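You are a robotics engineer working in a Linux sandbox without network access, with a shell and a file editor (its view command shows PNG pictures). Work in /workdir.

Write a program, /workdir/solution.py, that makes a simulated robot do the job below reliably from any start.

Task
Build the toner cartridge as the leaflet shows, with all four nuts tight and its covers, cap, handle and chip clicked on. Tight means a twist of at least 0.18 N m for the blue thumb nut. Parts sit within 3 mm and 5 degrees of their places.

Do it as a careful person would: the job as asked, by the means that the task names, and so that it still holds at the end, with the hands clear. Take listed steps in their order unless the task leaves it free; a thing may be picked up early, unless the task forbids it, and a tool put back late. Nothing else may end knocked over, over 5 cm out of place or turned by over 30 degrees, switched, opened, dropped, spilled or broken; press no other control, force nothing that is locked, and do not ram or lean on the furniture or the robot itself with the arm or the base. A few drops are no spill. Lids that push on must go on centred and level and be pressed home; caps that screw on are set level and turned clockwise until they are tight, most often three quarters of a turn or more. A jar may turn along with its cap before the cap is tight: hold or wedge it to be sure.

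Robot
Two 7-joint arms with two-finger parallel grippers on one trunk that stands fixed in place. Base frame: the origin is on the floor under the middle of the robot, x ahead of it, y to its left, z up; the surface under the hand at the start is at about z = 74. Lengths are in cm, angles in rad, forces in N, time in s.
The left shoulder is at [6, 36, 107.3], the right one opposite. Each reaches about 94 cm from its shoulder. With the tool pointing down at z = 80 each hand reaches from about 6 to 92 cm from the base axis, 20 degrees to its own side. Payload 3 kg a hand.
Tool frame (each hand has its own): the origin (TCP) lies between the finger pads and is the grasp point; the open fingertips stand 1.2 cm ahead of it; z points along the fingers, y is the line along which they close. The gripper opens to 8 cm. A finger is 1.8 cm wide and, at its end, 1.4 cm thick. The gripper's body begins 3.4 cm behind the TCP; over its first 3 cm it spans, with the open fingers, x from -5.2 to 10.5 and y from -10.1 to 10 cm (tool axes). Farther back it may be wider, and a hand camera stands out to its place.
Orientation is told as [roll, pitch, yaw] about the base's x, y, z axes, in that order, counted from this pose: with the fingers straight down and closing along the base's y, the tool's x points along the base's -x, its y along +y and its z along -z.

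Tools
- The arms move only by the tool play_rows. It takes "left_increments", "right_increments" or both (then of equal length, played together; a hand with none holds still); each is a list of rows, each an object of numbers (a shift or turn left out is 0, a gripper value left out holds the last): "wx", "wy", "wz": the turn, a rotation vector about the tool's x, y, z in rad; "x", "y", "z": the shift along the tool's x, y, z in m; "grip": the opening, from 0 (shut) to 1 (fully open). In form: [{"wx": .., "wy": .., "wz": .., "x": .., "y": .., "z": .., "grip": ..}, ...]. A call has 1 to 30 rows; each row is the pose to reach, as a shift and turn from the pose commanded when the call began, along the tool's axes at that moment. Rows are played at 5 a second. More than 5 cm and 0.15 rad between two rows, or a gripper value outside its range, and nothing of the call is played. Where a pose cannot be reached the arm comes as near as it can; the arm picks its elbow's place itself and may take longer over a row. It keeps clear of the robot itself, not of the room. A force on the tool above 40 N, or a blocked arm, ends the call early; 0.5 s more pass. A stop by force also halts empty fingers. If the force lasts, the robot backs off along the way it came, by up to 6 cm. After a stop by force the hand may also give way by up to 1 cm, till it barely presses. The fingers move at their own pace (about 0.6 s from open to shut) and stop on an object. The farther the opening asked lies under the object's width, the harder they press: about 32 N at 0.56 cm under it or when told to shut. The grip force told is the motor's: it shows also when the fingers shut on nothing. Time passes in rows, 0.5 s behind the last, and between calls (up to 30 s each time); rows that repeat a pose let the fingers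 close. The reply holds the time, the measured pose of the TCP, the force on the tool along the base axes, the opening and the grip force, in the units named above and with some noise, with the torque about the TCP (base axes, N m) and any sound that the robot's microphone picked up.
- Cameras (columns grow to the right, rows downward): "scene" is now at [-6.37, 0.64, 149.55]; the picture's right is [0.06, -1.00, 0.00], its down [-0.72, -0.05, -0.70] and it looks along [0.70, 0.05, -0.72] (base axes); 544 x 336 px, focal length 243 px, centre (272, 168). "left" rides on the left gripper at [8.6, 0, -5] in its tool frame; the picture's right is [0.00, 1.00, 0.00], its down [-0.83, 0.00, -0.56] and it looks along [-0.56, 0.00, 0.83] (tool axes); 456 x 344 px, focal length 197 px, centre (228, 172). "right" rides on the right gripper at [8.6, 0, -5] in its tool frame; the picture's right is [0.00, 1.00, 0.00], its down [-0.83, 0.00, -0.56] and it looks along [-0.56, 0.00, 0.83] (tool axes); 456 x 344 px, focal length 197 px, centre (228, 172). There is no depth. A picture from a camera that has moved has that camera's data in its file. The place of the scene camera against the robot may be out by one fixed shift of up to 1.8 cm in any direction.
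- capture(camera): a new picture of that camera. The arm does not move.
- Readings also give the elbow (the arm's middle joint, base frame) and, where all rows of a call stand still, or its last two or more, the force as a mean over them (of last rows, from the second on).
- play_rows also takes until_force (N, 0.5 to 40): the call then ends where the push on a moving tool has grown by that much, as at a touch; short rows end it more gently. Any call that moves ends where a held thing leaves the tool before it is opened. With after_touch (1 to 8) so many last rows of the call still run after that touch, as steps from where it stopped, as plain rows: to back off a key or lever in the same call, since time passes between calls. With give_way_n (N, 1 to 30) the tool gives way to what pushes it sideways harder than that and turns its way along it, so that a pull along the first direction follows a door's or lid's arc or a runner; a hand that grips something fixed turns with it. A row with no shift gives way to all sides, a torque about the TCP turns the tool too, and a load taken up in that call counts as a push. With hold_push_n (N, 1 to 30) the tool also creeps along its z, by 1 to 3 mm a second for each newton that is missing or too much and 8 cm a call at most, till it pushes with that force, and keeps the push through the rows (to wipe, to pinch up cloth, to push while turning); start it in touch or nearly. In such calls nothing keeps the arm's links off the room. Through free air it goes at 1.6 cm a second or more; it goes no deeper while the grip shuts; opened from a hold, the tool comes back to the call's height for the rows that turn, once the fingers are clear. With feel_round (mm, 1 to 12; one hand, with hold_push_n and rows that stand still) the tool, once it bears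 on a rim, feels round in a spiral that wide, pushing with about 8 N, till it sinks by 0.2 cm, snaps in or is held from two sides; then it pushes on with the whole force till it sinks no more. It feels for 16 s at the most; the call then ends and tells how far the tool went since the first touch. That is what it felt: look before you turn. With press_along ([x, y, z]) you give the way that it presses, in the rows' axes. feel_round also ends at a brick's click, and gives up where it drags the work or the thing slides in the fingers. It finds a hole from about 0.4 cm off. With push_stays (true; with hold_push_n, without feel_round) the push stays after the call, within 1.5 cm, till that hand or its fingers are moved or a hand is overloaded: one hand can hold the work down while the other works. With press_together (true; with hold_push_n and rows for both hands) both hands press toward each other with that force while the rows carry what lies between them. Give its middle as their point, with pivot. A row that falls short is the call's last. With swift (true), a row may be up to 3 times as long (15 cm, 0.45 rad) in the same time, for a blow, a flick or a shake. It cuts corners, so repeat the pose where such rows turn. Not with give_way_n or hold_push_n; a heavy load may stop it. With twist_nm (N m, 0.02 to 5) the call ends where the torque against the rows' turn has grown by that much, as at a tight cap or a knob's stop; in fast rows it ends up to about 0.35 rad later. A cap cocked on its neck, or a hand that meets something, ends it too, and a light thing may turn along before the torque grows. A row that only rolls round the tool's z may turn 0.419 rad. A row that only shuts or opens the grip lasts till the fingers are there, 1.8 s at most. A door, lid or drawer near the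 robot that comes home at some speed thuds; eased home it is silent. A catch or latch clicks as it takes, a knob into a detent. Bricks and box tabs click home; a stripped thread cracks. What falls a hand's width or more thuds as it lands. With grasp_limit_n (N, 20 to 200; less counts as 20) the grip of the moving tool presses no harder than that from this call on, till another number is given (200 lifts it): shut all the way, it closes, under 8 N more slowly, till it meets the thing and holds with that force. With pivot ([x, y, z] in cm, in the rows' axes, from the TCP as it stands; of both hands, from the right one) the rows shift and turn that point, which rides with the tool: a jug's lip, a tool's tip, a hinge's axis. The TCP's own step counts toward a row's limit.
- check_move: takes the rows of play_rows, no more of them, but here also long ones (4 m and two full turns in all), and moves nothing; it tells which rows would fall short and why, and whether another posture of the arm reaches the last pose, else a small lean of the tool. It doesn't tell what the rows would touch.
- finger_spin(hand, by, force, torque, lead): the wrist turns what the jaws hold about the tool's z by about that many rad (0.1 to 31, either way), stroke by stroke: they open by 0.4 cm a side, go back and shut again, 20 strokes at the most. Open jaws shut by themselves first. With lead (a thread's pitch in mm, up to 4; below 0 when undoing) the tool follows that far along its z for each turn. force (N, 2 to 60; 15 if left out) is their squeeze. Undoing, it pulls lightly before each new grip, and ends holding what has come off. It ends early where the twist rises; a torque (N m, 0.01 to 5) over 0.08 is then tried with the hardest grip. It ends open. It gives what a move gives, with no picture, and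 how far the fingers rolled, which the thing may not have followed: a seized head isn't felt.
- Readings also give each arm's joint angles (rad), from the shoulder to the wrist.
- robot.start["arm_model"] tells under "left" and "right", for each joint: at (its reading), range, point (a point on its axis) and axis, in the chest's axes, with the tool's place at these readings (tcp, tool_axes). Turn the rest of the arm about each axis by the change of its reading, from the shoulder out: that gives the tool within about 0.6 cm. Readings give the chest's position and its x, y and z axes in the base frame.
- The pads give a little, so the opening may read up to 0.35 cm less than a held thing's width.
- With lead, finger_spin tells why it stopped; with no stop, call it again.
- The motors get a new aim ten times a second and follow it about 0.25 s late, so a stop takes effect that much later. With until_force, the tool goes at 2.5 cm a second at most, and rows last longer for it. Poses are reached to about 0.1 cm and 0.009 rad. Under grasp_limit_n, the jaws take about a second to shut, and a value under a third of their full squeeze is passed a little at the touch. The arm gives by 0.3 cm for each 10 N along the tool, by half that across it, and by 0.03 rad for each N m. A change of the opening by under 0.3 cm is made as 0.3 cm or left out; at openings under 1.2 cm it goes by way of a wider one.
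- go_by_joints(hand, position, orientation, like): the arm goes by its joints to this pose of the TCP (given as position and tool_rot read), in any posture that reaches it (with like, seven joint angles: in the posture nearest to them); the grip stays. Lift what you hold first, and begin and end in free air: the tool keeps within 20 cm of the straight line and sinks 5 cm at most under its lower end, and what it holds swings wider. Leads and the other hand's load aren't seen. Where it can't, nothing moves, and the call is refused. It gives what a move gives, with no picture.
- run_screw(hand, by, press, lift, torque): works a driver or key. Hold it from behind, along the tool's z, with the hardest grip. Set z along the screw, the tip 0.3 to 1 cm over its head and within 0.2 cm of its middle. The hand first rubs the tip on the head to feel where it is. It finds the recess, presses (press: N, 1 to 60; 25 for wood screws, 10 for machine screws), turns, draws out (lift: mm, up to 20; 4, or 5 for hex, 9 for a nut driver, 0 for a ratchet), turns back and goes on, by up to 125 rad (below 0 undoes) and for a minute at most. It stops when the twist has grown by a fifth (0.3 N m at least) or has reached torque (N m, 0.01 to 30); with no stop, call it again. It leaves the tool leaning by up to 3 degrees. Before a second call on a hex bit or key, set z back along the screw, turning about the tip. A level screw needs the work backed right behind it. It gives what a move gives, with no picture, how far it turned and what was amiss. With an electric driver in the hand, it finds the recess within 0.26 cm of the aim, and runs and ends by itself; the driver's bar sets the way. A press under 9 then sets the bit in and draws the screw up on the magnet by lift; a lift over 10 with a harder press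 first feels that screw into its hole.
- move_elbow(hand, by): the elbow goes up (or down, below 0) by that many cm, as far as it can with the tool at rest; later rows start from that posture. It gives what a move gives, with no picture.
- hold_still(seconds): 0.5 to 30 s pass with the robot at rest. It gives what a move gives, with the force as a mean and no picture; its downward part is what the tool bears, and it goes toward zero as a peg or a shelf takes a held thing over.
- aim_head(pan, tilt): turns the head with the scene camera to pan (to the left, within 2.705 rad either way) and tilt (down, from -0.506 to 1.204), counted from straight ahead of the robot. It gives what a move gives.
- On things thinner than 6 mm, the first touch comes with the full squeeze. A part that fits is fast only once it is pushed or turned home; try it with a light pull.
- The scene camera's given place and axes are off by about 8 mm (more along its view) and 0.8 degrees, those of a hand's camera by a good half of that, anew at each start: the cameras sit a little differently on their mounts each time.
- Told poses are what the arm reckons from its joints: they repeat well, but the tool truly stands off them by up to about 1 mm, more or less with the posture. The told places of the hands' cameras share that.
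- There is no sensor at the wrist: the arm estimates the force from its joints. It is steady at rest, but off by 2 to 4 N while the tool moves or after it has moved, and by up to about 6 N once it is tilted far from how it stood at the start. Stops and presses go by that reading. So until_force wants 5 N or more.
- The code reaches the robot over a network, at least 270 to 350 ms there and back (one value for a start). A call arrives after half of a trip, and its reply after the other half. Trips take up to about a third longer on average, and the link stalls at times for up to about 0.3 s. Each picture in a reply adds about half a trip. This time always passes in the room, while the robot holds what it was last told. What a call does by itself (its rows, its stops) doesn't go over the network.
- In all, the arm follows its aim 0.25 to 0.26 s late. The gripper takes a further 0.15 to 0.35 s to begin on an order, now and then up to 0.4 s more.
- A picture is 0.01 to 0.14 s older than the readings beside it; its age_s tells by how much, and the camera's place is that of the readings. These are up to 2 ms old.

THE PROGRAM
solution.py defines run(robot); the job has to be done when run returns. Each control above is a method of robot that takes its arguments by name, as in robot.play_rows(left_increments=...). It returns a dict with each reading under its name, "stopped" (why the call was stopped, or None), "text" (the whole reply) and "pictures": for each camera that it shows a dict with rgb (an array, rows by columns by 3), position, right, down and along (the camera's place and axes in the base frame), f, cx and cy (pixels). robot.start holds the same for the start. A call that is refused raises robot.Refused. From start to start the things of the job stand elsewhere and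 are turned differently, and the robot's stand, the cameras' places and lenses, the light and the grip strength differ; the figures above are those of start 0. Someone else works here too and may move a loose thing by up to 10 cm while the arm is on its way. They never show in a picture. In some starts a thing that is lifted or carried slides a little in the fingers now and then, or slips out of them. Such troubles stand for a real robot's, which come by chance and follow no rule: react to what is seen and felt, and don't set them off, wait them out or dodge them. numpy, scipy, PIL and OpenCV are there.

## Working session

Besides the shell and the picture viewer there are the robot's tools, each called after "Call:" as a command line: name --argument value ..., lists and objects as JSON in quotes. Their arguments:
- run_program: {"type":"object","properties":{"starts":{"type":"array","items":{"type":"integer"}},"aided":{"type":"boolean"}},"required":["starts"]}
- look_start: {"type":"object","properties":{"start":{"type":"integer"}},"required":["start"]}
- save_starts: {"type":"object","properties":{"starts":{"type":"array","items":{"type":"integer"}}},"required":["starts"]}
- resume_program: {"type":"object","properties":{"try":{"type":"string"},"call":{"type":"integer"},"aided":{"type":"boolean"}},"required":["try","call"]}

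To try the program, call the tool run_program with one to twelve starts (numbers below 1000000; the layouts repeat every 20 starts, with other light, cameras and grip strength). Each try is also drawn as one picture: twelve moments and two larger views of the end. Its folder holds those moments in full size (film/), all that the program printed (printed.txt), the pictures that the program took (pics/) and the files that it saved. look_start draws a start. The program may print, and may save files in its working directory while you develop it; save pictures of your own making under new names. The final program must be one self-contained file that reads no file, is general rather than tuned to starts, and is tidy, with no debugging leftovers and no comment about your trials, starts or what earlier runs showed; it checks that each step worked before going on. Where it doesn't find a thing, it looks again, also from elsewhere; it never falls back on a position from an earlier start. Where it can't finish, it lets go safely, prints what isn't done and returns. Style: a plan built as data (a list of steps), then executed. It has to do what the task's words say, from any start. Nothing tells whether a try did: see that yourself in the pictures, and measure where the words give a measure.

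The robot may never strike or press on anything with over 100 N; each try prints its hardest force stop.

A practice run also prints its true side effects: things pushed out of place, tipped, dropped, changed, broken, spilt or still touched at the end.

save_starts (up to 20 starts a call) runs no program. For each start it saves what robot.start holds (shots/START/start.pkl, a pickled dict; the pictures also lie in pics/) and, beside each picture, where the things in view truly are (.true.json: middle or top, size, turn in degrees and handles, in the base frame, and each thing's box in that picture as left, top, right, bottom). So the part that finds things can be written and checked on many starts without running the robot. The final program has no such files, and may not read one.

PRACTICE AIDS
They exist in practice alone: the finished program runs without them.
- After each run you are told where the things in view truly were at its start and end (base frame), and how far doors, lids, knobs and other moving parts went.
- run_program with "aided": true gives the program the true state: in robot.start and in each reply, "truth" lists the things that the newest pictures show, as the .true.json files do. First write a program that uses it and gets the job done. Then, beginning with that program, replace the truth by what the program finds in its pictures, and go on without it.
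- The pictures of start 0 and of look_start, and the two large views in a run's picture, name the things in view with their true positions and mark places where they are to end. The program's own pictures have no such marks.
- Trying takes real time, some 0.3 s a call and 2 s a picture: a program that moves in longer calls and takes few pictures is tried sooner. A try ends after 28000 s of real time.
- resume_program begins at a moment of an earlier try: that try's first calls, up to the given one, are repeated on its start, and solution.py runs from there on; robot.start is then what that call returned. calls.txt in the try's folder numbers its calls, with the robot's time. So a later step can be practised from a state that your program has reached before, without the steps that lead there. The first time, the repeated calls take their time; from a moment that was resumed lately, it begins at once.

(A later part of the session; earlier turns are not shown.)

```bash
cd /workdir && cat src/10_geometry* src/20_shapes* src/30_fit*
```

```text
"""Builds the toner cartridge of the leaflet with two arms.

Every thing is known by its shape and colours and is found in the pictures of the hand cameras.
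PLAN, at the end, lists the steps. Lengths are in cm, angles in rad; a pose is a 4 x 4 matrix.
"""
import contextlib
import functools
import itertools
import math
from dataclasses import dataclass

import cv2
import numpy as np
from scipy import ndimage
from scipy.spatial import cKDTree
from scipy.spatial.transform import Rotation

# ---------------------------------------------------------------- poses

X, Y, Z = np.eye(3)
HALF = math.pi / 2
RANDOM = np.random.default_rng(0)


def unit(v):
    return v / np.maximum(np.linalg.norm(v, axis=-1, keepdims=True), 1e-9)


def wrap(angle):
    return (angle + math.pi) % (2 * math.pi) - math.pi


def pose(at=(0, 0, 0), turn=np.eye(3)):
    """One pose, or many if given many places or turns."""
    at, turn = np.asarray(at, float), np.asarray(turn, float)
    out = np.tile(np.eye(4), np.broadcast_shapes(at.shape[:-1], turn.shape[:-2]) + (1, 1))
    out[..., :3, 3], out[..., :3, :3] = at, turn
    return out


def shift(x=0.0, y=0.0, z=0.0):
    return pose((x, y, z))


def spin(vector):
    return pose(turn=Rotation.from_rotvec(vector).as_matrix())


def flat(x, y, z, yaw=0.0):
    return shift(x, y, z) @ spin(Z * yaw)


def inverse(frame):
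    return np.linalg.inv(frame)


def apply(frame, points):
    return np.asarray(points, float) @ frame[:3, :3].T + frame[:3, 3]


def twist(frame):
    """Shift and rotation vector of a pose."""
    return np.r_[frame[:3, 3], Rotation.from_matrix(frame[:3, :3]).as_rotvec()]


def untwist(six):
    return pose(six[..., :3]) @ spin(six[..., 3:])


def heading(frame):
    return math.atan2(frame[1, 0], frame[0, 0])


def turn_between(a, b):
    """The shortest turn that takes direction a to direction b."""
    return spin(unit(np.cross(a, b)) * math.acos(np.clip(np.dot(a, b), -1, 1)))


def slant(frame):
    """Angle between a pose's z and the vertical."""
    return np.arccos(np.clip(frame[..., 2, 2], -1, 1))


def apart(a, b):
    """Distance and angle between two poses."""
    trace = (a[..., :3, :3] * b[..., :3, :3]).sum((-2, -1))
    return np.linalg.norm(a[..., :3, 3] - b[..., :3, 3], axis=-1), np.arccos(np.clip((trace - 1) / 2, -1, 1))


def alike(a, b, distance, angle):
    gap, turn = apart(a, b)
    return (gap < distance) & (turn < angle)


def spaced(low, high, step):
    count = max(1, int(round((high - low) / step)))
    return low + (np.arange(count) + 0.5) * (high - low) / count


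def grid(*axes):
    return np.stack(np.meshgrid(*axes, indexing="ij"), -1).reshape(-1, len(axes))


def some(count, total):
    """So many indices, spread evenly over a total."""
    return np.linspace(0, total - 1, count).round().astype(int)


# ---------------------------------------------------------------- shapes

# Each paint: two tints (log red / green, log blue / green) between which it lies, how far it
# strays from them, and the range of its log brightness.
PALETTE = {
    "slate": ((-0.07, 0.045), (-0.05, 0.025), 0.025, 3.9, 5.3),
    "black": ((0.01, -0.01), (0.13, -0.17), 0.032, 0.0, 4.5),
    "grey": ((0.0, 0.0), (0.02, -0.02), 0.02, 4.15, 5.0),
    "white": ((0.025, -0.04), (0.055, -0.11), 0.028, 4.6, 6.0),
    "cream": ((0.05, -0.11), (0.085, -0.17), 0.025, 4.3, 5.6),
    "brown": ((0.25, -0.38), (0.36, -0.56), 0.04, 4.0, 5.1),
    "yellow": ((0.1, -0.45), (0.16, -0.95), 0.05, 4.0, 5.5),
    "teal": ((-0.3, -0.04), (-0.9, -0.08), 0.05, 3.5, 5.2),
    "orange": ((0.45, -0.42), (0.66, -0.95), 0.06, 3.8, 5.4),
    "blue": ((-0.22, 0.25), (-0.5, 0.5), 0.05, 3.4, 5.3),
    "red": ((0.55, -0.08), (1.1, -0.18), 0.08, 3.3, 5.2),
    "green": ((-0.25, -0.38), (-0.46, -0.72), 0.06, 3.5, 5.3),
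    "circuit": ((-0.25, -0.2), (0.15, -0.6), 0.1, 2.5, 4.8),
}
PAINTS = list(PALETTE)
DIRECTIONS = np.array([(math.sqrt(1 - z * z) * math.cos(2.4 * i), math.sqrt(1 - z * z) * math.sin(2.4 * i), z)
                       for i, z in enumerate(spaced(-1, 1, 2 / 64))])


class Shape:
    """A thing made of boxes and rods along its axes.

    lines holds the edges that show in pictures (point, direction); skin holds points of its
    surface (point, index of the paint there).
    """

    def __init__(self, paint="black", step=0.5):
        self.paint, self.step = paint, step
        self.boxes, self.rods = np.zeros((0, 2, 3)), []
        self.lines, self.skin = np.zeros((0, 6)), np.zeros((0, 4))
        self.sketches = {}

    def line(self, a, b):
        way = unit(np.subtract(b, a, dtype=float))
        points = a + np.outer(spaced(0, math.dist(a, b), self.step), way)
        self.lines = np.r_[self.lines, np.c_[points, np.tile(way, (len(points), 1))]]
        return self

    def loop(self, xs, ys, zs):
        """The edges of a rectangle: one of the three is a number, the others are ranges."""
        corners = grid(*[np.atleast_1d(v) for v in (xs, ys, zs)])
        for a, b in ((0, 1), (1, 3), (3, 2), (2, 0)):
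            self.line(corners[a], corners[b])
        return self

    def circle(self, centre, axis, radius):
        along, u, v = np.roll(np.eye(3), -axis, 0)
        angles = spaced(0, 2 * math.pi, min(self.step / radius, 0.5))[:, None]
        out = u * np.cos(angles) + v * np.sin(angles)
        return np.c_[centre + radius * out, np.cross(along, out)]

    def ring(self, centre, axis, radius):
        self.lines = np.r_[self.lines, self.circle(centre, axis, radius)]
        return self

    def coat(self, points, paint):
        self.skin = np.r_[self.skin, np.c_[points, np.full(len(points), PAINTS.index(paint or self.paint))]]

    def label(self, xs, ys, zs, paint):
        """A rectangle of another paint on one of the faces."""
        low, high = np.array([(np.min(v), np.max(v)) for v in (xs, ys, zs)]).T
        under = ((self.skin[:, :3] > low - 0.05) & (self.skin[:, :3] < high + 0.05)).all(1)
        self.skin[under, 3] = PAINTS.index(paint)
        return self.loop(xs, ys, zs)

    def box(self, xs, ys, zs, edges="all", paint=None):
        spans = xs, ys, zs = sorted(xs), sorted(ys), sorted(zs)
        self.boxes = np.r_[self.boxes, np.array(spans, float).T[None]]
        for face in range(3):
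            self.coat(grid(*[span if i == face else spaced(*span, self.step) for i, span in enumerate(spans)]), paint)
        if edges:
            self.loop(xs, ys, zs[1])
        if edges == "all":
            self.loop(xs, ys, zs[0])
            for x, y in itertools.product(xs, ys):
                self.line((x, y, zs[0]), (x, y, zs[1]))
        return self

    def rod(self, centre, axis, span, radius, rims=(0, 1), outlined=True, paint=None):
        centre, along = np.array(centre, float), np.eye(3)[axis]
        self.rods.append((centre, axis, sorted(span), radius, outlined))
        hoops = [(station, radius) for station in spaced(*sorted(span), self.step)]
        for station, size in hoops + list(itertools.product(span, spaced(0, radius, self.step))):
            self.coat(self.circle(centre + along * station, axis, size)[:, :3], paint)
        for end in rims:
            self.ring(centre + along * span[end], axis, radius)
        return self

    def add(self, other, frame):
        """Joins another shape to this one; the frame turns it by quarter turns about z only."""
        turn = frame[:3, :3].round()
        self.boxes = np.r_[self.boxes, np.sort(apply(frame, other.boxes), axis=1)]
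        for centre, axis, span, radius, outlined in other.rods:
            along = turn[:, axis]
            self.rods.append((apply(frame, centre), int(np.abs(along).argmax()),
                              sorted(np.multiply(span, along.sum())), radius, outlined))
        self.lines = np.r_[self.lines, np.c_[apply(frame, other.lines[:, :3]), other.lines[:, 3:] @ turn.T]]
        self.skin = np.r_[self.skin, np.c_[apply(frame, other.skin[:, :3]), other.skin[:, 3]]]
        return self

    def edges(self, eye):
        """Edge points and their directions, with the outlines of the rods as seen from eye."""
        lines = [self.lines]
        for centre, axis, span, radius, outlined in self.rods:
            along = np.eye(3)[axis]
            out = (eye - centre) * (1 - along)
            near = min(radius / max(np.linalg.norm(out), 1e-6), 1.0)
            stations = centre + np.outer(spaced(*span, self.step), along)
            for side in (-1, 1) if outlined else ():
                rim = near * unit(out) + side * math.sqrt(1 - near ** 2) * np.cross(along, unit(out))
                lines.append(np.c_[stations + radius * rim, np.tile(along, (len(stations), 1))])
        return np.hsplit(np.concatenate(lines), 2)

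    def hides(self, eye, points, grow=-0.03):
        """Which of the points lie behind this shape as seen from eye."""
        rays = points - eye
        rays = np.where(np.abs(rays) < 1e-9, 1e-9, rays)
        a = (self.boxes[:, 0] - grow - eye).T[..., None] / rays.T[:, None]
        b = (self.boxes[:, 1] + grow - eye).T[..., None] / rays.T[:, None]
        enter, leave = np.minimum(a, b).max(0), np.maximum(a, b).min(0)
        hidden = ((enter < leave) & (enter < 1) & (leave > 0)).any(0)
        for centre, axis, span, radius, _ in self.rods:
            across = 1 - np.eye(3)[axis]
            start, way = (eye - centre) * across, rays * across
            square = (way ** 2).sum(1) + 1e-12
            middle = -(way @ start) / square
            half = np.sqrt(np.maximum(middle ** 2 - (start @ start - (radius + grow) ** 2) / square, 0))
            ends = (centre[axis] + np.array([[span[0] - grow], [span[1] + grow]]) - eye[axis]) / rays[:, axis]
            enter, leave = np.maximum(middle - half, ends.min(0)), np.minimum(middle + half, ends.max(0))
            hidden |= (enter < leave) & (enter < 1) & (leave > 0)
        return hidden

    def distance(self, points):
        """How far each point is from this shape; below zero inside it."""
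        middles, halves = self.boxes.mean(1), (self.boxes[:, 1] - self.boxes[:, 0]) / 2
        gaps = [np.abs(points.T[:, None] - middles.T[..., None]) - halves.T[..., None]]
        for centre, axis, span, radius, _ in self.rods:
            offset = np.roll((points - centre).T, -axis, 0)
            axial = np.abs(offset[0] - (span[0] + span[1]) / 2) - (span[1] - span[0]) / 2
            gaps.append(np.array([np.hypot(offset[1], offset[2]) - radius, axial, np.minimum(axial, 0)])[:, None])
        gaps = np.concatenate(gaps, 1)
        return (np.sqrt((np.maximum(gaps, 0) ** 2).sum(0)) + np.minimum(gaps.max(0), 0)).min(0)

    def corners(self):
        """The corners of its boxes and points on the rims of its rods."""
        rims = [self.circle(centre + np.eye(3)[axis] * end, axis, radius)[:, :3]
                for centre, axis, span, radius, _ in self.rods for end in span]
        return np.concatenate([grid(*box.T) for box in self.boxes] + rims)

    def middle(self):
        return (self.corners.min(0) + self.corners.max(0)) / 2

    def radius(self):
        return float(np.linalg.norm(np.ptp(self.corners, axis=0))) / 2

    def lowest(self, frames):
        """The height of its lowest point, at one pose or at many."""
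        return (frames[..., 2, :3] @ self.corners.T).min(-1) + frames[..., 2, 3]

    def sketch(self, direction, count=64):
        """The shape as seen from one of DIRECTIONS.

        Gives points on its skin with their paints, points on its edges with their directions, and
        points just outside its outline.
        """
        if direction not in self.sketches:
            view = DIRECTIONS[direction]
            eye = self.middle + 60 * view
            skin = self.skin[RANDOM.permutation(len(self.skin))[:12 * count]]
            skin = skin[~self.hides(eye, skin[:, :3])]
            around = 0.4 * self.step * unit(np.cross(view, DIRECTIONS[some(6, 64)] + 0.01))
            inner = np.all([self.hides(eye, eye + 2 * (skin[:, :3] + off - eye), 0) for off in around], axis=0)
            skin = skin[inner] if inner.sum() > 8 else skin
            points, ways = self.edges(eye)
            shown = ~self.hides(eye, points) & (np.abs(ways @ view) < 0.95)
            points, ways = points[shown], ways[shown]
            rarity = (np.abs(ways @ ways[some(40, len(ways))].T) > 0.9).sum(1).clip(2) ** -0.6
            drawn = np.searchsorted(np.cumsum(rarity), spaced(0, rarity.sum(), rarity.sum() / (3 * count)))
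            points, ways = points[drawn], ways[drawn]
            across = unit(np.cross(ways, view)) * min(1.2 * self.step, 0.6)
            halo = np.r_[points + across, points - across]
            halo = halo[~self.hides(eye, eye + 2 * (halo - eye), 0.5 * min(self.step, 0.5))]
            edges = some(count, len(points))
            self.sketches[direction] = np.c_[skin[some(count, len(skin))], points[edges], ways[edges],
                                             halo[some(count, len(halo))]].astype(np.float32)
        return self.sketches[direction]


# ---------------------------------------------------------------- the things

TABLE, PLATE, RAIL, TIP = 74.0, 0.58, 1.5, 1.22
WALL, END_WALL = 3.6, 3.8
STUD_X, PIN_X, HOPPER_X = -2.34, 7.05, -5.27
SLOTS = {"auger": (-5.245, 1.6), "supply": (-0.437, 1.67), "developer": (1.463, 2.06),
         "drum": (3.815, 1.9), "charge": (5.765, 2.46)}


def housing_shape():
    """x points to the rear, y to the left; the origin is under the middle of the box."""
    shape = Shape().box((-7.84, 7.84), (-14, 14), (0.06, 0.3), edges=None).loop((-7.84, 7.84), (-14, 14), 0.06)
    for xs in ((-7.84, -7.27), (-3.23, -1.49), (6.88, 7.84)):
        shape.box(xs, (-12.6, 12.6), (0, WALL - 0.03), edges="top")
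    cuts = [-7.84] + [x + side for x, _ in SLOTS.values() for side in (-0.345, 0.345)] + [7.84]
    for side in (-1, 1):
        ys = (side * 12.6, side * 14)
        for front, rear in zip(cuts[::2], cuts[1::2]):
            shape.box((front, rear), ys, (0, END_WALL - 0.2), edges=None)
            shape.box((front + 0.185 * (front > -7), rear - 0.185 * (rear < 7)), ys, (3.5, END_WALL), edges="top")
        for x in cuts:
            shape.line((x, ys[1], 0 if abs(x) > 7 else 2.4), (x, ys[1], END_WALL - 0.2))
        for x, bottom in SLOTS.values():
            shape.box((x - 0.345, x + 0.345), ys, (0, bottom), edges=None)
        shape.box((2.3, 2.9), (side * 12.15, side * 12.6), (0, WALL), edges=None)
        for x, y, top, radius in ((STUD_X, 6.2, 5.45, 0.3), (STUD_X, 13.3, 5.9, 0.3),
                                  (PIN_X, 13.3, 4.65, 0.25), (7.3, 9, 4.0, 0.25)):
            shape.rod((x, side * y, 0), 2, (WALL, top), radius, (), False, "white" if top > 5 else None)
    shape.box((-9.43, -7.84), (7.85, 11.2), (0.06, 1.53)).box((-8.9, -8.56), (8.84, 10.22), (1.53, 2.3), edges=None)
    return shape.label(-7.84, (-8.8, 0.3), (0.75, 3.1), "white")


def roller_shape(paint, radius, core=None):
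< truncated lines 338-361 >
...ape():
    shape = Shape("white", 0.4).box((-12.28, 12.28), (-0.7, 0.7), (0, 0.58))
    shape.box((-11.8, 11.8), (0.7, 2.71), (0, 0.16), edges="top", paint="brown")
    return shape.ring((-6.2, 0, 0.58), 2, 0.335).ring((6.2, 0, 0.58), 2, 0.335)


def guard_shape():
    shape = Shape("orange", 0.4).box((-12.2, 12.2), (-2.64, 2.64), (0, 0.26), edges="top")
    shape.box((-2.97, 2.97), (-0.3, 0.2), (0.26, 1.95))
    return shape.ring((-9, 2.09, 0.26), 2, 0.29).ring((9, 2.09, 0.26), 2, 0.29)


def nut_shape():
    shape = Shape("blue", 0.2).rod((0, 0, 0), 2, (0.5, 1.5), 1.3).rod((0, 0, 0), 2, (0, 0.5), 0.7, rims=(0,))
    return shape.ring((0, 0, 1.5), 2, 0.31).ring((0, 0, 0), 2, 0.31)


def cap_shape():
    return Shape("red", 0.2).rod((0, 0, 0), 2, (0, 1.42), 1.29).ring((0, 0, 0), 2, 0.95)


def chip_shape():
    shape = Shape("cream", 0.2).box((-1.29, 1.29), (-0.56, 0.56), (0, 1.48))
    return shape.label((-1.2, 1.2), (-0.47, 0.47), 1.48, "circuit")


def handle_shape():
    shape = Shape("green", 0.3).box((-3.55, 3.55), (-0.74, 0.74), (2.05, 2.75))
    for side in (-1, 1):
        shape.box((side * 2.4, side * 3.58), (-0.78, 0.78), (0, 2.05))
    return shape


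def mat_shape():
    return Shape("slate", 0.7).box((-5.47, 5.47), (-14, 14), (0.03, PLATE))


def tray_shape():
    shape = Shape("slate", 0.8).box((-15.97, 15.97), (-13.46, 13.46), (0.03, PLATE))
    for x in (-7, 7):
        shape.box((x - 0.38, x + 0.38), (-12.95, 12.95), (PLATE, RAIL), edges="top")
    for x in (-12.5, -3.5, 3.5, 12.5):
        shape.box((x - 0.38, x + 0.38), (-12.35, -9.2), (PLATE, RAIL), edges="top")
    return shape


def rack_shape():
    shape = Shape("slate", 0.8).box((-15.96, 15.96), (-13.42, 13.42), (0.03, PLATE))
    for x in (-13.2, 13.2):
        shape.box((x - 0.4, x + 0.4), (-12.8, 12.8), (PLATE, 2.9), edges="top")
    return shape


def leaflet_shape():
    """A board wider than the leaflet, to keep clear of."""
    return Shape("white", 2.0).box((0, 0.6), (-32, 32), (0, 30), edges=None)


def pads_shape(opening):
    """The edges of the finger pads that show clearly in their own hand's camera, in the tool frame."""
    shape = Shape(step=0.1)
    for side in (-1, 1):
        outer = side * (opening / 2 + 0.932)
        shape.line((0.87, outer, -0.2), (0.87, outer, 0.88))
        shape.line((0.87, outer - side * 0.08, 1.01), (0.87, outer - side * 0.68, 1.01))
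        shape.line((-0.63, outer - side * 0.28, -0.61), (-0.63, outer - side * 0.88, -0.61))
    return shape


@functools.lru_cache(maxsize=None)
def hand_shape(opening, whole=True):
    """A hand with its camera and wrist, or only what that camera sees of it, in the tool frame."""
    shape = Shape("black", 1.0).box((-2.1, 2.1), (-10.3, 10.3), (-5.5, -3.3))
    for side in (-1, 1):
        inner = side * opening / 2
        shape.box((-0.9, 0.9), (inner, inner + side * 1.4), (-0.6, TIP), edges=None)
        shape.box((-1.0, 1.0), (inner + side * 0.8, inner + side * 2.0), (-1.4, -0.6), edges=None)
        shape.box((-1.1, 1.1), (inner + side * 0.8, inner + side * 2.6), (-3.6, -1.4), edges=None)
    if whole:
        shape.box((-2.1, 2.1), (-10.3, 10.3), (-10.5, -5.5)).box((-5.35, 0), (-1.8, 1.8), (-8.5, -4.45))
        shape.box((2, 11.15), (-1.5, 1.5), (-8.5, -4.75)).rod((0, 0, 0), 2, (-26, -10.5), 5.2, rims=())
    return shape


# ---------------------------------------------------------------- fitting shapes to pictures

def tints(rgb):
    """log red / green, log blue / green and log brightness of each pixel."""
    logs = np.log(cv2.GaussianBlur(np.asarray(rgb, np.float32), (0, 0), 0.7) + 8)
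    return np.stack([logs[..., 0] - logs[..., 1], logs[..., 2] - logs[..., 1], logs.mean(-1)], -1)


def colour_cast(rgb):
    """How far a camera's colours are off, judged by the slate-blue plates beside the wooden table."""
    slate, wood = np.array([-0.06, 0.038, 4.77]), np.array([0.18, -0.28])
    values = tints(rgb).reshape(-1, 3)
    values = values[values[:, 2] > 4.2]
    counts = np.histogram2d(values[:, 0], values[:, 1], 160, [(-0.8, 0.8)] * 2)[0]
    casts = grid(*[np.arange(-0.22, 0.225, 0.01)] * 2)
    support = [ndimage.gaussian_filter(counts, blur)[tuple(((casts + tint + 0.8) * 100).astype(int).T)]
               for tint, blur in ((slate[:2], 1.5), (wood, 4))]
    plates = np.linalg.norm(values[:, :2] - slate[:2] - casts[np.argmax(support[0] * support[1])], axis=1) < 0.04
    return np.median(values[plates], axis=0) - slate if plates.any() else np.zeros(3)


class Picture:
    """A picture, the pose of its camera (right, down, along), and the hands (shape, pose) in front of it."""

    def __init__(self, data, camera, cast, hands):
        self.camera, self.cast, self.hands = camera, cast, hands
        self.focal, self.middle = data["f"], np.array([data["cx"], data["cy"]])
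        self.rgb = np.asarray(data["rgb"], np.float32)
        self.size = np.array(self.rgb.shape[1::-1])
        self.maps = {}

    @property
    def eye(self):
        return self.camera[:3, 3]

    def project(self, points):
        local = (points - self.eye) @ self.camera[:3, :3]
        return self.middle + self.focal * local[..., :2] / np.maximum(local[..., 2:], 1e-3)

    def inside(self, pixels, border=3):
        return ((pixels > border) & (pixels < self.size - border)).all(-1)

    def shows(self, points, others=()):
        """Which points are in the picture and not behind a hand or another body."""
        shown = self.inside(self.project(points))
        for shape, frame in self.hands + list(others):
            back = inverse(frame)
            shown[shown] = ~shape.hides(apply(back, self.eye), apply(back, points[shown]), 0.08)
        return shown

    def sample(self, pixels, image=None):
        """Values of the picture, or of an image of its size, at these pixels."""
        image = self.rgb if image is None else image
        spots = pixels.reshape(-1, 2).astype(np.float32) - 0.5
        padded = np.resize(spots, (-(-max(len(spots), 1) // 512) * 512, 2)).reshape(-1, 512, 2)
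        values = cv2.remap(image, padded, None, cv2.INTER_LINEAR, borderMode=cv2.BORDER_REPLICATE)
        return values.reshape((-1,) + image.shape[2:])[:len(spots)].reshape(pixels.shape[:-1] + image.shape[2:])

    def evidence(self, blur):
        """For each pixel, spread by blur: how like each paint it is, the doubled angle of the edge
        there (two values), and whether it is free of the hands."""
        if not self.maps:
            tint = tints(self.rgb) - np.float32(self.cast)
            maps = []
            for a, b, stray, darkest, lightest in PALETTE.values():
                way, off = np.float32(b) - np.float32(a), tint[..., :2] - np.float32(a)
                off -= np.clip(off @ way / (way @ way), 0, 1)[..., None] * way
                shade = np.maximum(np.maximum(darkest - tint[..., 2], tint[..., 2] - lightest), 0)
                maps.append(1 / (1 + ((off ** 2).sum(-1) / (1.5 * stray) ** 2 + (shade / 0.15) ** 2) ** 2))
            smooth = cv2.GaussianBlur(np.sqrt(self.rgb + 10), (0, 0), 0.8)
            gx, gy = (cv2.Sobel(smooth, cv2.CV_32F, *order) / 8 for order in ((1, 0), (0, 1)))
            xx, yy, xy = (gx * gx).sum(2), (gy * gy).sum(2), (gx * gy).sum(2)
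            maps += [(xx - yy) / (xx + yy + 0.15), 2 * xy / (xx + yy + 0.15)]
            self.maps[0] = np.stack(maps, -1).astype(np.float32)
        if blur not in self.maps:
            free = np.zeros(self.rgb.shape[:2], np.float32)
            free[2:-2, 2:-2] = 1
            for shape, frame in self.hands:
                for box in shape.boxes:
                    corners = apply(frame, grid(*box.T))
                    if ((corners - self.eye) @ self.camera[:3, 2] > 1).all():
                        cv2.fillConvexPoly(free, cv2.convexHull(self.project(corners).astype(np.int32)), 0)
            spread = cv2.GaussianBlur(self.maps[0], (0, 0), blur)
            spread[..., -2:] *= math.hypot(1, blur / 1.5)
            self.maps[blur] = np.dstack([spread, free])
        return self.maps[blur]

    def rate(self, shape, frames, blur=0.7, skip=1):
        """How well the shape at each of the poses explains the picture, and how much of it is in view."""
        maps = self.evidence(blur).reshape(-1, len(PAINTS) + 3)
        local = (inverse(self.camera) @ frames).astype(np.float32)
        turns, places = local[:, :3, :3].transpose(0, 2, 1), local[:, None, :3, 3]
        eyes = -(turns @ places.transpose(0, 2, 1))[..., 0] - shape.middle
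        used, index = np.unique((eyes @ DIRECTIONS.T).argmax(1), return_inverse=True)
        sketch = np.array([shape.sketch(direction)[::skip] for direction in used])[index]

        def spots(points):
            seen = points @ turns + places
            flat_part = seen[..., :2] / np.maximum(seen[..., 2:], 1)
            pixels = np.clip(flat_part * self.focal + np.float32(self.middle), 0, self.size - 1).astype(int)
            return pixels[..., 1] * self.size[0] + pixels[..., 0], flat_part

        (skin, _), (edge, rays), (halo, _) = spots(sketch[..., :3]), spots(sketch[..., 4:7]), spots(sketch[..., 10:])
        ways = sketch[..., 7:10] @ turns
        dx, dy = np.moveaxis(unit(ways[..., :2] - rays * ways[..., 2:]), -1, 0)
        along_edge = np.maximum(maps[edge, -3] * (dy * dy - dx * dx) - maps[edge, -2] * 2 * dx * dy, -0.2)
        merit = ((maps[skin, sketch[..., 3].astype(int)] - 0.3) * maps[skin, -1]
                 + (0.1 - 0.6 * maps[halo, PAINTS.index(shape.paint)]) * maps[halo, -1]
                 + (along_edge - 0.2) * maps[edge, -1])
        return merit.mean(1), maps[skin, -1].mean(1)

    def edges_of(self, shape, frame, others=()):
        """The edge points of a body that should show, their pixels and the normals there."""
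        eye = apply(inverse(frame), self.eye)
        points, tangents = shape.edges(eye)
        keep = self.inside(self.project(apply(frame, points)))
        keep[keep] = ~shape.hides(eye, points[keep])
        keep[keep] = self.shows(apply(frame, points[keep]), others)
        return self.traced(apply(frame, points[keep]), tangents[keep] @ frame[:3, :3].T)

    def traced(self, points, tangents):
        """The edge points that are not seen end on, their pixels and the normals there."""
        across = np.linalg.norm(np.cross(unit(points - self.eye), tangents), axis=1) > 0.25
        points, tangents = points[across], tangents[across]
        pixels = self.project(points)
        return points, pixels, unit(self.project(points + 0.01 * tangents) - pixels)[:, ::-1] * [1, -1]

    def nearest_edges(self, pixels, normals, reach):
        """For each pixel, how far along its normal the likeliest edge lies, and its strength."""
        steps = np.arange(-reach - 1.0, reach + 1.01, 0.5)
        spots = pixels[:, None] + normals[:, None] * steps[:, None]
        sideways = (normals[:, ::-1] * [1, -1])[:, None]
        profile = sum(self.sample(spots + sideways * side) for side in (-0.8, 0, 0.8)) / 3
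        slope = np.linalg.norm(ndimage.gaussian_filter1d(profile, 1.0, axis=1, order=1), axis=2) * 2
        left, centre, right = slope[:, :-2], slope[:, 1:-1], slope[:, 2:]
        peak = (centre > left) & (centre >= right) & (centre > 0.2 * slope.max(1, keepdims=True))
        merit = peak * np.sqrt(centre) * np.exp(-(steps[1:-1] / reach) ** 2)
        rows, best = np.arange(len(pixels)), merit.argmax(1)
        a, b, c = left[rows, best], centre[rows, best], right[rows, best]
        offset = steps[1:-1][best] + 0.25 * (a - c) / np.minimum(a - 2 * b + c, -1e-6)
        found = merit[rows, best] > 0
        return np.where(found, offset, reach), b * found


@dataclass(eq=False)
class Body:
    """A shape at a pose. play: how far a fit may shift and turn it along its own axes."""
    shape: Shape
    frame: np.ndarray
    play: tuple = (1e-4,) * 6
    name: str = ""
    match: float = 0.0
    rating: float = 0.0

    @property
    def centre(self):
        return apply(self.frame, self.shape.middle)

    @property
    def merit(self):
        return self.match + self.rating


def fit(pictures, bodies, others=(), reaches=(3, 2, 1.5, 1.5), camera_play=(1e-5,) * 6, marks=None):
    """Moves the bodies until their edges lie on those in the pictures.

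    Sets each body's match, the share of its edge points that lie on an edge. With some play the
    camera is corrected too, and that correction is returned; marks are edges fixed to its hand.
    """
    weights = 1 / np.concatenate([body.play for body in bodies] + [camera_play]) ** 2
    state = np.zeros(len(weights))
    frames, cameras = [body.frame for body in bodies], [picture.camera for picture in pictures]
    for reach in reaches:
        rows, errors, strengths, owners = [], [], [], []
        for picture, i in itertools.product(pictures, range(-1 if marks else 0, len(bodies))):
            if i < 0:
                frame = picture.hands[0][1]
                edges = picture.traced(apply(frame, marks.lines[:, :3]), marks.lines[:, 3:] @ frame[:3, :3].T)
            else:
                frame, rest = bodies[i].frame, [(b.shape, b.frame) for b in bodies if b is not bodies[i]]
                edges = picture.edges_of(bodies[i].shape, frame, rest + list(others))
            points, pixels, normals = edges
            error, strength = picture.nearest_edges(pixels, normals, reach)
            local = (points - picture.eye) @ picture.camera[:3, :3]
            pull = np.c_[normals, -(normals * local[:, :2]).sum(1) / local[:, 2]] * picture.focal / local[:, 2:]
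            row = np.zeros((len(points), len(state)))
            row[:, -6:] = -np.c_[pull, np.cross(local, pull)]
            if i >= 0:
                pull = pull @ picture.camera[:3, :3].T @ frame[:3, :3]
                row[:, 6 * i:6 * i + 6] = np.c_[pull, np.cross(apply(inverse(frame), points), pull)]
            rows.append(row)
            errors.append(error)
            strengths.append(strength)
            owners.append(np.full(len(points), i))
        rows, errors, strengths, owners = map(np.concatenate, (rows, errors, strengths, owners))
        trust = strengths ** 2 / (strengths ** 2 + 8.0 ** 2)
        step = np.zeros(len(state))
        for scale in (0.6, 0.4, 0.3, 0.3):
            weight = trust / (1 + ((errors - rows @ step) / (scale * reach)) ** 2) ** 2
            normal = rows.T @ (rows * weight[:, None]) + np.diag(weights)
            step = np.linalg.solve(normal, rows.T @ (weight * errors) - weights * state)
        state += step
        for i, body in enumerate(bodies):
            body.frame = frames[i] @ untwist(state[6 * i:6 * i + 6])
        for picture, camera in zip(pictures, cameras):
            picture.camera = camera @ untwist(state[-6:])
    on_edge = (strengths > 4) * np.exp(-((errors - rows @ step) / 0.9) ** 2)
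    for i, body in enumerate(bodies):
        body.match = float(on_edge[owners == i].sum() / max((owners == i).sum(), 12))
    return untwist(state[-6:])
```

```bash
cd /workdir && sed -n 30,62p src/20_shapes.py; cat src/40_kinds.py src/45_search.py src/50_arms.py
```

```text
            shape.rod((x, side * y, 0), 2, (WALL, top), radius, (), False, "white" if top > 5 else None)
    shape.box((-9.43, -7.84), (7.85, 11.2), (0.06, 1.53)).box((-8.9, -8.56), (8.84, 10.22), (1.53, 2.3), edges=None)
    return shape.label(-7.84, (-8.8, 0.3), (0.75, 3.1), "white")


def roller_shape(paint, radius, core=None):
    """A roller along x; an auger has a core, and flights out to the radius."""
    shape = Shape(paint).rod((0, 0, 0), 0, (-11.78, 11.78), core or radius, () if core else (0, 1))
    for side in (-1, 1):
        shape.rod((0, 0, 0), 0, (side * 11.78, side * 12.5), 0.5, rims=(1,), paint="white")
        shape.rod((0, 0, 0), 0, (side * 12.5, side * 13.88), 0.3, rims=(1,), paint="white")
    return shape


def bar_shape():
    shape = Shape("white", 0.3).box((-7.55, 7.55), (-0.7, 0.7), (0, 0.79))
    for z in (0, 0.79):
        shape.ring((-2.65, 0, z), 2, 0.335).ring((6.74, 0, z), 2, 0.29)
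    return shape


def lid_shape():
    shape = Shape("black", 0.4).box((-12.42, 12.42), (-2.57, 2.27), (0.4, 0.8), edges="top")
    shape.box((-12, 12), (-1.9, 1.9), (0, 0.4), edges=None).label((-11.42, -5.4), (-1.6, 1.43), 0.82, "white")
    for side in (-1, 1):
        shape.box((side * 2.8, side * 3.2), (-0.5, 0.5), (0.8, 1.6))
    return shape.rod((8.8, 0, 0), 2, (0.8, 1.63), 0.9, rims=(1,)).ring((8.8, 0, 1.63), 2, 0.63)


def metering_shape():
    shape = Shape("white", 0.4).box((-12.28, 12.28), (-0.7, 0.7), (0, 0.58))
    shape.box((-11.8, 11.8), (0.7, 2.71), (0, 0.16), edges="top", paint="brown")
    return shape.ring((-6.2, 0, 0.58), 2, 0.335).ring((6.2, 0, 0.58), 2, 0.335)


# ---------------------------------------------------------------- kinds of things, and how to hold them

DOWNWARD = pose(turn=np.diag([-1.0, 1.0, -1.0]))
ABOUT_FACE = spin(Z * math.pi)
UPRIGHT, ON_SIDE, OTHER_SIDE, UPSIDE_DOWN, ON_END = X * 0, X * HALF, X * -HALF, X * math.pi, Y * HALF


def tool_at(at, yaw=0.0, pitch=0.0):
    """A tool that points down; pitch lifts its camera."""
    return flat(*at, yaw) @ spin(Y * pitch) @ DOWNWARD


@dataclass(eq=False)
class Grip:
    """The tool's pose in a part's frame, how wide the part is there, and how poor a hold it is."""
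    frame: np.ndarray
    width: float
    cost: float

    @property
    def to_take(self):
        return min(self.width + 1.4, 8.0)

    @property
    def to_leave(self):
        return max(self.width + 0.6, 1.5)


def from_above(x, y, tips, yaws, width, cost=0.0):
    """Grips on an upright part, with the fingertips down to the given height."""
    return [Grip(tool_at((x, y, tips + TIP * math.cos(pitch) + 0.9 * abs(math.sin(pitch))), yaw, pitch), width,
                 cost + abs(pitch)) for yaw in yaws for pitch in np.arange(-4, 7) / 10]


def all_round(closing, width, across, heights, cost=0.0):
    """Grips from every side on a small part; the fingers close along its x or y on a face of the given extent."""
    spans = [[0], spaced(-across / 2, across / 2, 0.15)]
    face = grid(spans[closing], spans[1 - closing], spaced(*heights, 0.15))
    yaws = np.array([0, math.pi]) + (HALF if closing == 0 else 0)
    offsets = pose(grid([-0.7, -0.4, 0, 0.4, 0.7], [0], [0, -0.25, -0.5, -0.75, -1.0]))
    frames = np.concatenate([tool_at(face.mean(0), yaw, pitch) @ offsets
                             for yaw in yaws for pitch in np.arange(-24, 24) * math.pi / 24])
    on_pad = np.einsum("gij,pj->gpi", inverse(frames)[:, [0, 2]], np.c_[face, np.ones(len(face))])
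    cover = (np.abs(on_pad - [0, 0.25]) < 0.85).all(2).mean(1)
    cover = cover / cover.max() - 0.3 * np.abs(on_pad[..., 0].mean(1))
    return [Grip(frame, width, cost + 1 - share) for frame, share in zip(frames, cover) if share > 0.2]


@dataclass(eq=False)
class Kind:
    """What is known of a kind of thing.

    level: how high above the table its lowest point is likely to be. rests: the turns in which it
    may lie. round_axis: an axis about which it may turn unseen. twin: whether it is the same when
    turned end for end. holes: points on its top that tell its two ends apart.
    """
    shape: Shape
    level: float
    grips: list = ()
    rests: tuple = (UPRIGHT,)
    round_axis: int = None
    twin: bool = True
    holes: tuple = ()

    @property
    def small(self):
        return self.shape.radius < 5

    def lying(self, rest):
        """Its pose in one of its rests, with its middle over the origin and its lowest point there."""
        turned = spin(rest) @ shift(*-self.shape.middle)
        return shift(z=-self.shape.lowest(turned)) @ turned

    def at_rest(self, frame):
        """The pose, tipped into the nearest of its rests."""
        up, ups = frame[2, :3], spin(np.array(self.rests))[:, 2, :3]
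        if self.round_axis is not None:
            along, parts = np.eye(3)[self.round_axis], ups[:, self.round_axis]
            ups = np.outer(parts, along) + np.outer(np.sqrt(1 - parts ** 2), unit(up * (1 - along)))
        middle = shift(*self.shape.middle)
        return frame @ middle @ turn_between(ups[(ups @ up).argmax()], up) @ inverse(middle)

    def is_resting(self, frame):
        return bool(alike(frame, self.at_rest(frame), 1, 0.003))

    def play(self, shifts, turns):
        play = np.r_[np.ones(3) * shifts, np.ones(3) * turns]
        if self.round_axis is not None:
            play[3 + self.round_axis] = 1e-4
        return play

    def same_as(self, frame):
        """The poses that can't be told from this one."""
        if self.round_axis == 2:
            level = math.atan2(frame[2, 1], frame[2, 0]) + HALF
            return frame @ spin(np.outer(level + np.arange(24) * math.pi / 12, Z))
        frames = np.array([frame, frame @ ABOUT_FACE] if self.twin else [frame])
        if self.round_axis == 0:
            rolls = np.arange(-3, 4) / 10
            return np.concatenate([f @ spin(np.outer(rolls - math.atan2(f[2, 1], f[2, 2]), X)) for f in frames])
        return frames

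    def off(self, frame, goal):
        """How far a thing is from a goal, and by what angle it is turned from it."""
        error = inverse(goal) @ frame
        distance = np.linalg.norm(apply(error, self.shape.middle) - self.shape.middle)
        if self.round_axis is None:
            return distance, apart(self.same_as(error), np.eye(4))[1].min()
        along = error[self.round_axis, self.round_axis]
        return distance, math.acos(min(abs(along) if self.round_axis == 0 else along, 1))


def spare_grips(xs, tips, width):
    """Grips across a long part, for when the usual ones can't be had."""
    return [grip for x in xs for grip in from_above(x, 0, tips, [0], width, 1.5 + 0.1 * abs(x) + 0.5 * (x > 0))]


def roller_kind(paint, radius, core=None):
    grips = from_above(-4.4, 0, -0.45, [0], 2 * radius) + spare_grips((-9, -7, -2, 0, 4, 8), -0.45, 2 * radius)
    return Kind(roller_shape(paint, radius, core), 2.6 - (core or radius), grips, round_axis=0)


LENGTHWISE, CROSSWISE = (-HALF, HALF), (0, math.pi)
KINDS = {
    "mat": Kind(mat_shape(), 0.03),
    "rack": Kind(rack_shape(), 0.03),
    "tray": Kind(tray_shape(), 0.03, twin=False),
    "housing": Kind(housing_shape(), 0.0, from_above(-7.55, 0, 2.2, LENGTHWISE, 0.57), twin=False),
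    "auger": roller_kind("white", 1.05, 0.46),
    "supply": roller_kind("yellow", 0.8),
    "developer": roller_kind("black", 1.0),
    "charge": roller_kind("grey", 0.65),
    "drum": roller_kind("teal", 1.2),
    "bar": Kind(bar_shape(), RAIL, from_above(3.2, 0, 0.15, [0], 1.4) + from_above(0.8, 0, 0.15, CROSSWISE, 1.4, 0.4)
                + spare_grips((-5.5, 5.2), 0.15, 1.4),
                twin=False, holes=((-2.65, 0, 0.79), (6.74, 0, 0.79))),
    "lid": Kind(lid_shape(), RAIL, from_above(0, 0, 0.92, LENGTHWISE, 6.4), twin=False),
    "metering": Kind(metering_shape(), RAIL, from_above(0, 0, 0.24, CROSSWISE, 1.4)
                     + spare_grips((-9.5, -3.5, 3.5, 9.5), 0.24, 1.4), twin=False),
    "guard": Kind(guard_shape(), RAIL,
                  from_above(0, -0.05, 0.45, LENGTHWISE, 5.94) + from_above(0, -0.05, 0.45, CROSSWISE, 0.5, 0.3),
                  twin=False, holes=((-9, 2.09, 0.26), (9, 2.09, 0.26))),
    "nut": Kind(nut_shape(), 0.4, all_round(0, 2.6, 0.9, (0.5, 1.5)),
                (UPRIGHT, X * 0.69, ON_SIDE, UPSIDE_DOWN), round_axis=2),
    "cap": Kind(cap_shape(), 0.4, all_round(0, 2.58, 0.9, (0, 1.42)),
                (UPRIGHT, X * 0.35, ON_SIDE, UPSIDE_DOWN), round_axis=2),
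    "chip": Kind(chip_shape(), 0.4, all_round(0, 2.58, 1.12, (0, 1.48)) + all_round(1, 1.12, 2.58, (0, 1.48)),
                 (UPRIGHT, ON_SIDE, OTHER_SIDE, UPSIDE_DOWN, ON_END)),
    "handle": Kind(handle_shape(), 0.4, from_above(0, 0, 1.3, CROSSWISE, 1.48) + all_round(0, 7.16, 1.56, (0.6, 2.75)),
                   (UPRIGHT, ON_SIDE, OTHER_SIDE, UPSIDE_DOWN)),
}


# ---------------------------------------------------------------- searching pictures for things

def guesses(pictures, kind, shape, spots, levels, vacant, count=40):
    """The likeliest poses of a thing that lies on one of the levels, over one of the spots (x, y)."""
    paint, radius = PAINTS.index(shape.paint), shape.radius
    own = shape.skin[shape.skin[:, 3] == paint, :3]
    anchor = np.r_[own[np.linalg.norm(own - shape.middle, axis=1).argmin()], 1]
    yaws = spaced(0, math.pi if kind.twin and len(kind.rests) == 1 else 2 * math.pi, np.clip(1.2 / radius, 0.1, 0.5))
    turned = np.concatenate([spin(np.outer(yaws, Z)) @ kind.lying(rest) for rest in kind.rests])
    turned[:, :2, 3] -= (turned @ anchor)[:, :2]
    blur, least = (10, 0.05) if shape.paint == "slate" else (1.2, 0.3)
    seeds = []
    for level in levels:
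        points = np.c_[spots, np.full(len(spots), TABLE + level + (turned @ anchor)[:, 2].mean())]
        seen = np.array([p.sample(p.project(points), p.evidence(blur)[..., [paint, -1]]) for p in pictures])
        likely = (seen[..., 0] * seen[..., 1]).sum(0) >= least * seen[..., 1].sum(0)
        likely &= seen[..., 1].any(0) | (radius > 12) & np.any([p.inside(p.project(points)) for p in pictures], 0)
        seeds += [(x, y, TABLE + level) for x, y in spots[likely]]
    if not seeds:
        return np.zeros((0, 4, 4))
    frames = (pose(RANDOM.permutation(seeds)[:30000 // len(turned)])[:, None] @ turned).reshape(-1, 4, 4)
    frames = frames[np.argsort(-sum(picture.rate(shape, frames, 2.5, skip=3)[0] for picture in pictures))[:3000]]
    cells = np.c_[frames[:, :2, 3] / min(radius, 2.5), 2 * frames[:, :3, 0], 1.4 * frames[:, :3, 2]].round()
    frames = frames[np.sort(np.unique(cells, axis=0, return_index=True)[1])]
    return frames[vacant(frames)][:count]


def rating(pictures, shape, frames, blur=0.7):
    """The mean rating of poses over the pictures, each counted by how much of the shape it shows."""
    merits, shares = np.array([picture.rate(shape, frames, blur) for picture in pictures]).transpose(1, 0, 2)
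    return merits.sum(0) / np.maximum(shares.sum(0).max(), 1)


def improve(pictures, shape, frames, play, vacant=None, level=False, rounds=14):
    """Lets each guess wander, by ever smaller steps, to where it rates best; gives the best first.

    A level guess turns only about the vertical.
    """
    centre = shift(*shape.middle)
    for i in range(rounds):
        if not len(frames):
            break
        scale, blur = 0.1 ** (i / rounds), (2.5, 1.2, 0.7)[3 * i // rounds]
        steps = RANDOM.normal(size=(len(frames), 32, 6)) * (RANDOM.random((len(frames), 32, 6)) < 0.45)
        steps[:, 0] = 0
        steps[..., 3:] = steps[..., 3:4] * frames[:, None, 2, :3] * play[3:].max() if level else steps[..., 3:] * play[3:]
        steps[..., :3] *= play[:3]
        tries = np.repeat(frames, 32, 0) @ centre @ untwist(steps.reshape(-1, 6) * scale) @ inverse(centre)
        merits = rating(pictures, shape, tries, blur).reshape(-1, 32)
        order = np.argsort(-merits.max(1))[:max(8, int(0.85 * len(frames)))]
        frames = tries.reshape(-1, 32, 4, 4)[order, merits.argmax(1)[order]]
        frames = frames[vacant(frames)] if vacant else frames
    return frames


def judged(pictures, shape, frame, play, others, level=False):
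    """A Body fitted to the pictures from this pose, with its match and rating."""
    play = np.minimum(play, np.repeat((0.4, 0.15), 3))
    if level:
        play[3:] = np.maximum(play[3:] * np.abs(frame[2, :3]), 1e-4)
    body = Body(shape, frame, play)
    fit(pictures, [body], others)
    body.rating = rating(pictures, shape, body.frame[None])[0]
    return body


def pick_out(pictures, shape, frames, play, others, vacant=None, level=False):
    """Improves guessed poses, and fits the best few that differ."""
    distinct = []
    for frame in improve(pictures, shape, frames, play, vacant, level):
        if len(distinct) < 4 and not any(alike(frame, other, 0.25, 0.08) for other in distinct):
            distinct.append(frame)
    return [judged(pictures, shape, frame, play, others, level) for frame in distinct]


def likeliest(pictures, kind, bodies, play, others):
    """The best of the bodies; one that lies in none of its rests has to be clearly better than one that does."""
    best = best_of(bodies)
    if best is None:
        return None
    resting = [body for body in bodies if kind.is_resting(body.frame)]
    if best not in resting:
        resting += pick_out(pictures, best.shape, np.array([kind.at_rest(best.frame)] * 8), play, others, level=True)
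    return best_of(resting) if best_of(resting).merit + 0.1 > best.merit else best


def best_of(bodies):
    return max(filter(None, bodies), key=lambda body: body.merit, default=None)


def right_way_round(pictures, kind, body, others):
    """The body, or the same turned end for end if that explains the pictures better."""
    middle = shift(*body.shape.middle)
    turned = body.frame @ middle @ ABOUT_FACE @ inverse(middle)
    level = kind.is_resting(body.frame)
    if kind.holes:
        if hole_shade(pictures, kind, turned) > hole_shade(pictures, kind, body.frame):
            return body
        return judged(pictures, body.shape, turned, body.play, others, level)
    return best_of([body] + pick_out(pictures, body.shape, np.array([turned] * 12), 2 * body.play, others, level=level))


def hole_shade(pictures, kind, frame):
    """How much lighter than their surroundings the places of a thing's holes are."""
    shade = 0.0
    for picture, hole in itertools.product(pictures, kind.holes):
        points = apply(frame, hole + np.outer([0, -0.55, 0.55], X))
        if picture.shows(points).all():
            light = np.log(picture.sample(picture.project(points)) + 8)[:, 0]
            shade += light[0] - light[1:].mean()
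    return shade


# ---------------------------------------------------------------- arms

ROW, ROW_UNITS = ("x", "y", "z", "wx", "wy", "wz"), np.repeat((100, 1), 3)


class Trouble(Exception):
    """Something did not go as it should."""


class Arm:
    """One arm: where it is, where it was told to be, what it holds, and its moves."""

    def __init__(self, robot, name, news):
        self.robot, self.name, self.news = robot, name, news
        self.side = 1 if name == "left" else -1
        self.shoulder = np.add(robot.start["chest position"], robot.start["arm_model"][name]["point"][0])
        self.home = tool_at((58, 52 * self.side, 97))
        self.aim = self.tool
        view = robot.start["pictures"][name]
        axes = Rotation.from_matrix(np.stack([view["right"], view["down"], view["along"]], 1)).as_matrix()
        self.mount, self.cast = inverse(self.tool) @ pose(view["position"], axes), None
        self.held, self.move, self.in_hand = None, None, None
        self.shunned, self.clicks, self.pressing = [], 0, False

    def reading(self, what):
        return self.news[f"{self.name}_{what}"]

    @property
    def tool(self):
        turn = Rotation.from_euler("xyz", self.reading("tool_rot")).as_matrix()
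        return pose(self.reading("position"), turn) @ DOWNWARD

    @property
    def opening(self):
        return round(self.reading("opening"), 1)

    def easiest_yaw(self, tools):
        """The yaw in the middle of the wrist's range at the tool's place."""
        offset = tools[..., :3, 3] - self.shoulder
        return np.arctan2(offset[..., 1], offset[..., 0]) - 0.785 * self.side

    def yaw(self, tools):
        middle = self.easiest_yaw(tools)
        yaw = np.arctan2(-tools[..., 1, 0] - tools[..., 0, 1], tools[..., 1, 1] - tools[..., 0, 0])
        return middle + wrap(yaw - middle)

    def spare(self, tools):
        """By how many cm the poses lie within the arm's reach and the wrist's range."""
        pointing = tools[..., :3, 2]
        wrist = tools[..., :3, 3] - 20.7 * pointing - self.shoulder
        along = (wrist * pointing).sum(-1)
        stretch = np.hypot(along, np.linalg.norm(wrist - along[..., None] * pointing, axis=-1) - 8.8)
        return np.minimum(71.9 - stretch, 20 * (2.65 - np.abs(self.yaw(tools) - self.easiest_yaw(tools))))

    def strain(self, tools, steepest=1.1):
        """How awkward the poses are for this arm; infinite where it can't take them."""
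        spare, lean, roll = self.spare(tools), math.pi - slant(tools), np.abs(tools[..., 2, 1])
        cost = (lean + 2 * roll + 0.15 * np.maximum(3 - spare, 0) + 0.05 * np.abs(self.yaw(tools) - self.yaw(self.aim))
                + 0.004 * apart(tools, self.aim)[0] + sum(2 * alike(tools, bad, 1.5, 0.35) for bad in self.shunned))
        return np.where((spare > 0.5) & (lean < steepest) & (roll < 0.4), cost, np.inf)

    def path(self, start, goal, step):
        """Tool poses, a row apart, from one pose to another."""
        a, b = (np.r_[f[:3, 3], self.yaw(f), twist(turn_between(-Z, f[:3, 2]))[3:]] for f in (start, goal))
        turn = abs(b[3] - a[3]) + np.linalg.norm(b[4:] - a[4:])
        count = max(1, math.ceil(max(np.linalg.norm(b[:3] - a[:3]) / step, turn / min(0.14, step / 12))))
        between = (a + (b - a) * (i + 1) / count for i in range(count))
        return [shift(*c[:3]) @ spin(c[4:]) @ spin(Z * c[3]) @ DOWNWARD for c in between]

    def call(self, control, **arguments):
        """Works one of the robot's controls and takes in the reply."""
        reply = getattr(self.robot, control)(**arguments)
        self.news.update(reply)
        self.clicks += any(sound in str(reply.get("heard")) for sound in ("snap", "click"))
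        if self.held:
            self.held.frame = self.tool @ self.in_hand
        return reply

    def rows(self, rows, **options):
        """Plays rows; returns why they were stopped, or None."""
        reply = self.call("play_rows", **{f"{self.name}_increments": rows}, **options)
        if reply["stopped"] or "hold_push_n" in options or any("out of reach" in key for key in reply):
            self.aim = self.tool
        else:
            last = np.array([rows[-1].get(key, 0) for key in ROW])
            self.aim = self.aim @ untwist(last * ROW_UNITS)
        if self.held and self.opening < max(self.move.grip.width - 0.7, 0.1):
            lost, self.held = self.held, None
            lost.frame = shift(z=TABLE + 1 - lost.shape.lowest(lost.frame)) @ lost.frame
            raise Trouble(f"the {lost.name} slipped out of the fingers")
        return reply["stopped"]

    def play(self, frames, opening=None, **options):
        """Plays the poses as rows; returns why they were stopped, or None."""
        while frames:
            steps = [twist(inverse(self.aim) @ frame) / ROW_UNITS for frame in frames[:30]]
            rows = [dict(zip(ROW, map(float, step)))
                    for step in itertools.takewhile(lambda s: np.linalg.norm(s[3:]) < 2.8, steps)]
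            if opening is not None:
                rows[0]["grip"] = min(opening / 8, 1.0)
            stopped = self.rows(rows, **options)
            if stopped or not alike(self.aim, frames[len(rows) - 1], 0.01, 0.001):
                return stopped or "fell short"
            frames = frames[len(rows):]
        return None

    def open(self, opening):
        self.held = None
        self.play([self.aim], opening)

    def shut(self):
        self.play([self.aim], 0.0)

    def feel(self, goal, step, force):
        """Moves slowly to the goal; returns whether something stood in the way."""
        return bool(self.play(self.path(self.aim, goal, step), until_force=force))

    def press(self, force, **options):
        """Presses straight down with this force."""
        self.rows([{}] * 6, hold_push_n=force, press_along=(-self.aim[2, :3]).tolist(), **options)

    def trim(self):
        """In free air: takes what the tool stands off its aim as lasting."""
        error = twist(inverse(self.aim) @ self.tool)
        self.aim = self.aim @ untwist(error * (0.6 if np.linalg.norm(error[:3]) < 0.2 else 1))

    def go(self, legs, opening=None):
        """Moves through free air, by legs: each a goal and the length of its rows."""
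        frames = [self.aim]
        for goal, step in legs:
            frames += [] if alike(frames[-1], goal, 1e-3, 1e-4) else self.path(frames[-1], goal, step)
        stopped = self.play(frames[1:] + [goal], opening)
        self.trim()
        if not alike(self.tool, goal, 1.0, 0.06):
            self.shunned.append(goal)
            raise Trouble(f"the {self.name} arm did not get there ({stopped})")

    def settle(self, goal, step=1.5):
        """Moves through free air to just this pose."""
        for _ in range(2):
            if not alike(self.tool, goal, 0.07, 0.006):
                self.go([(goal, step)])

    def back_off(self, distance=2.5):
        """Draws the hand back along its fingers."""
        goal = self.tool @ shift(z=-distance)
        self.pressing = False
        self.play(self.path(self.aim, goal, 1.0) + [goal])
        self.trim()
```

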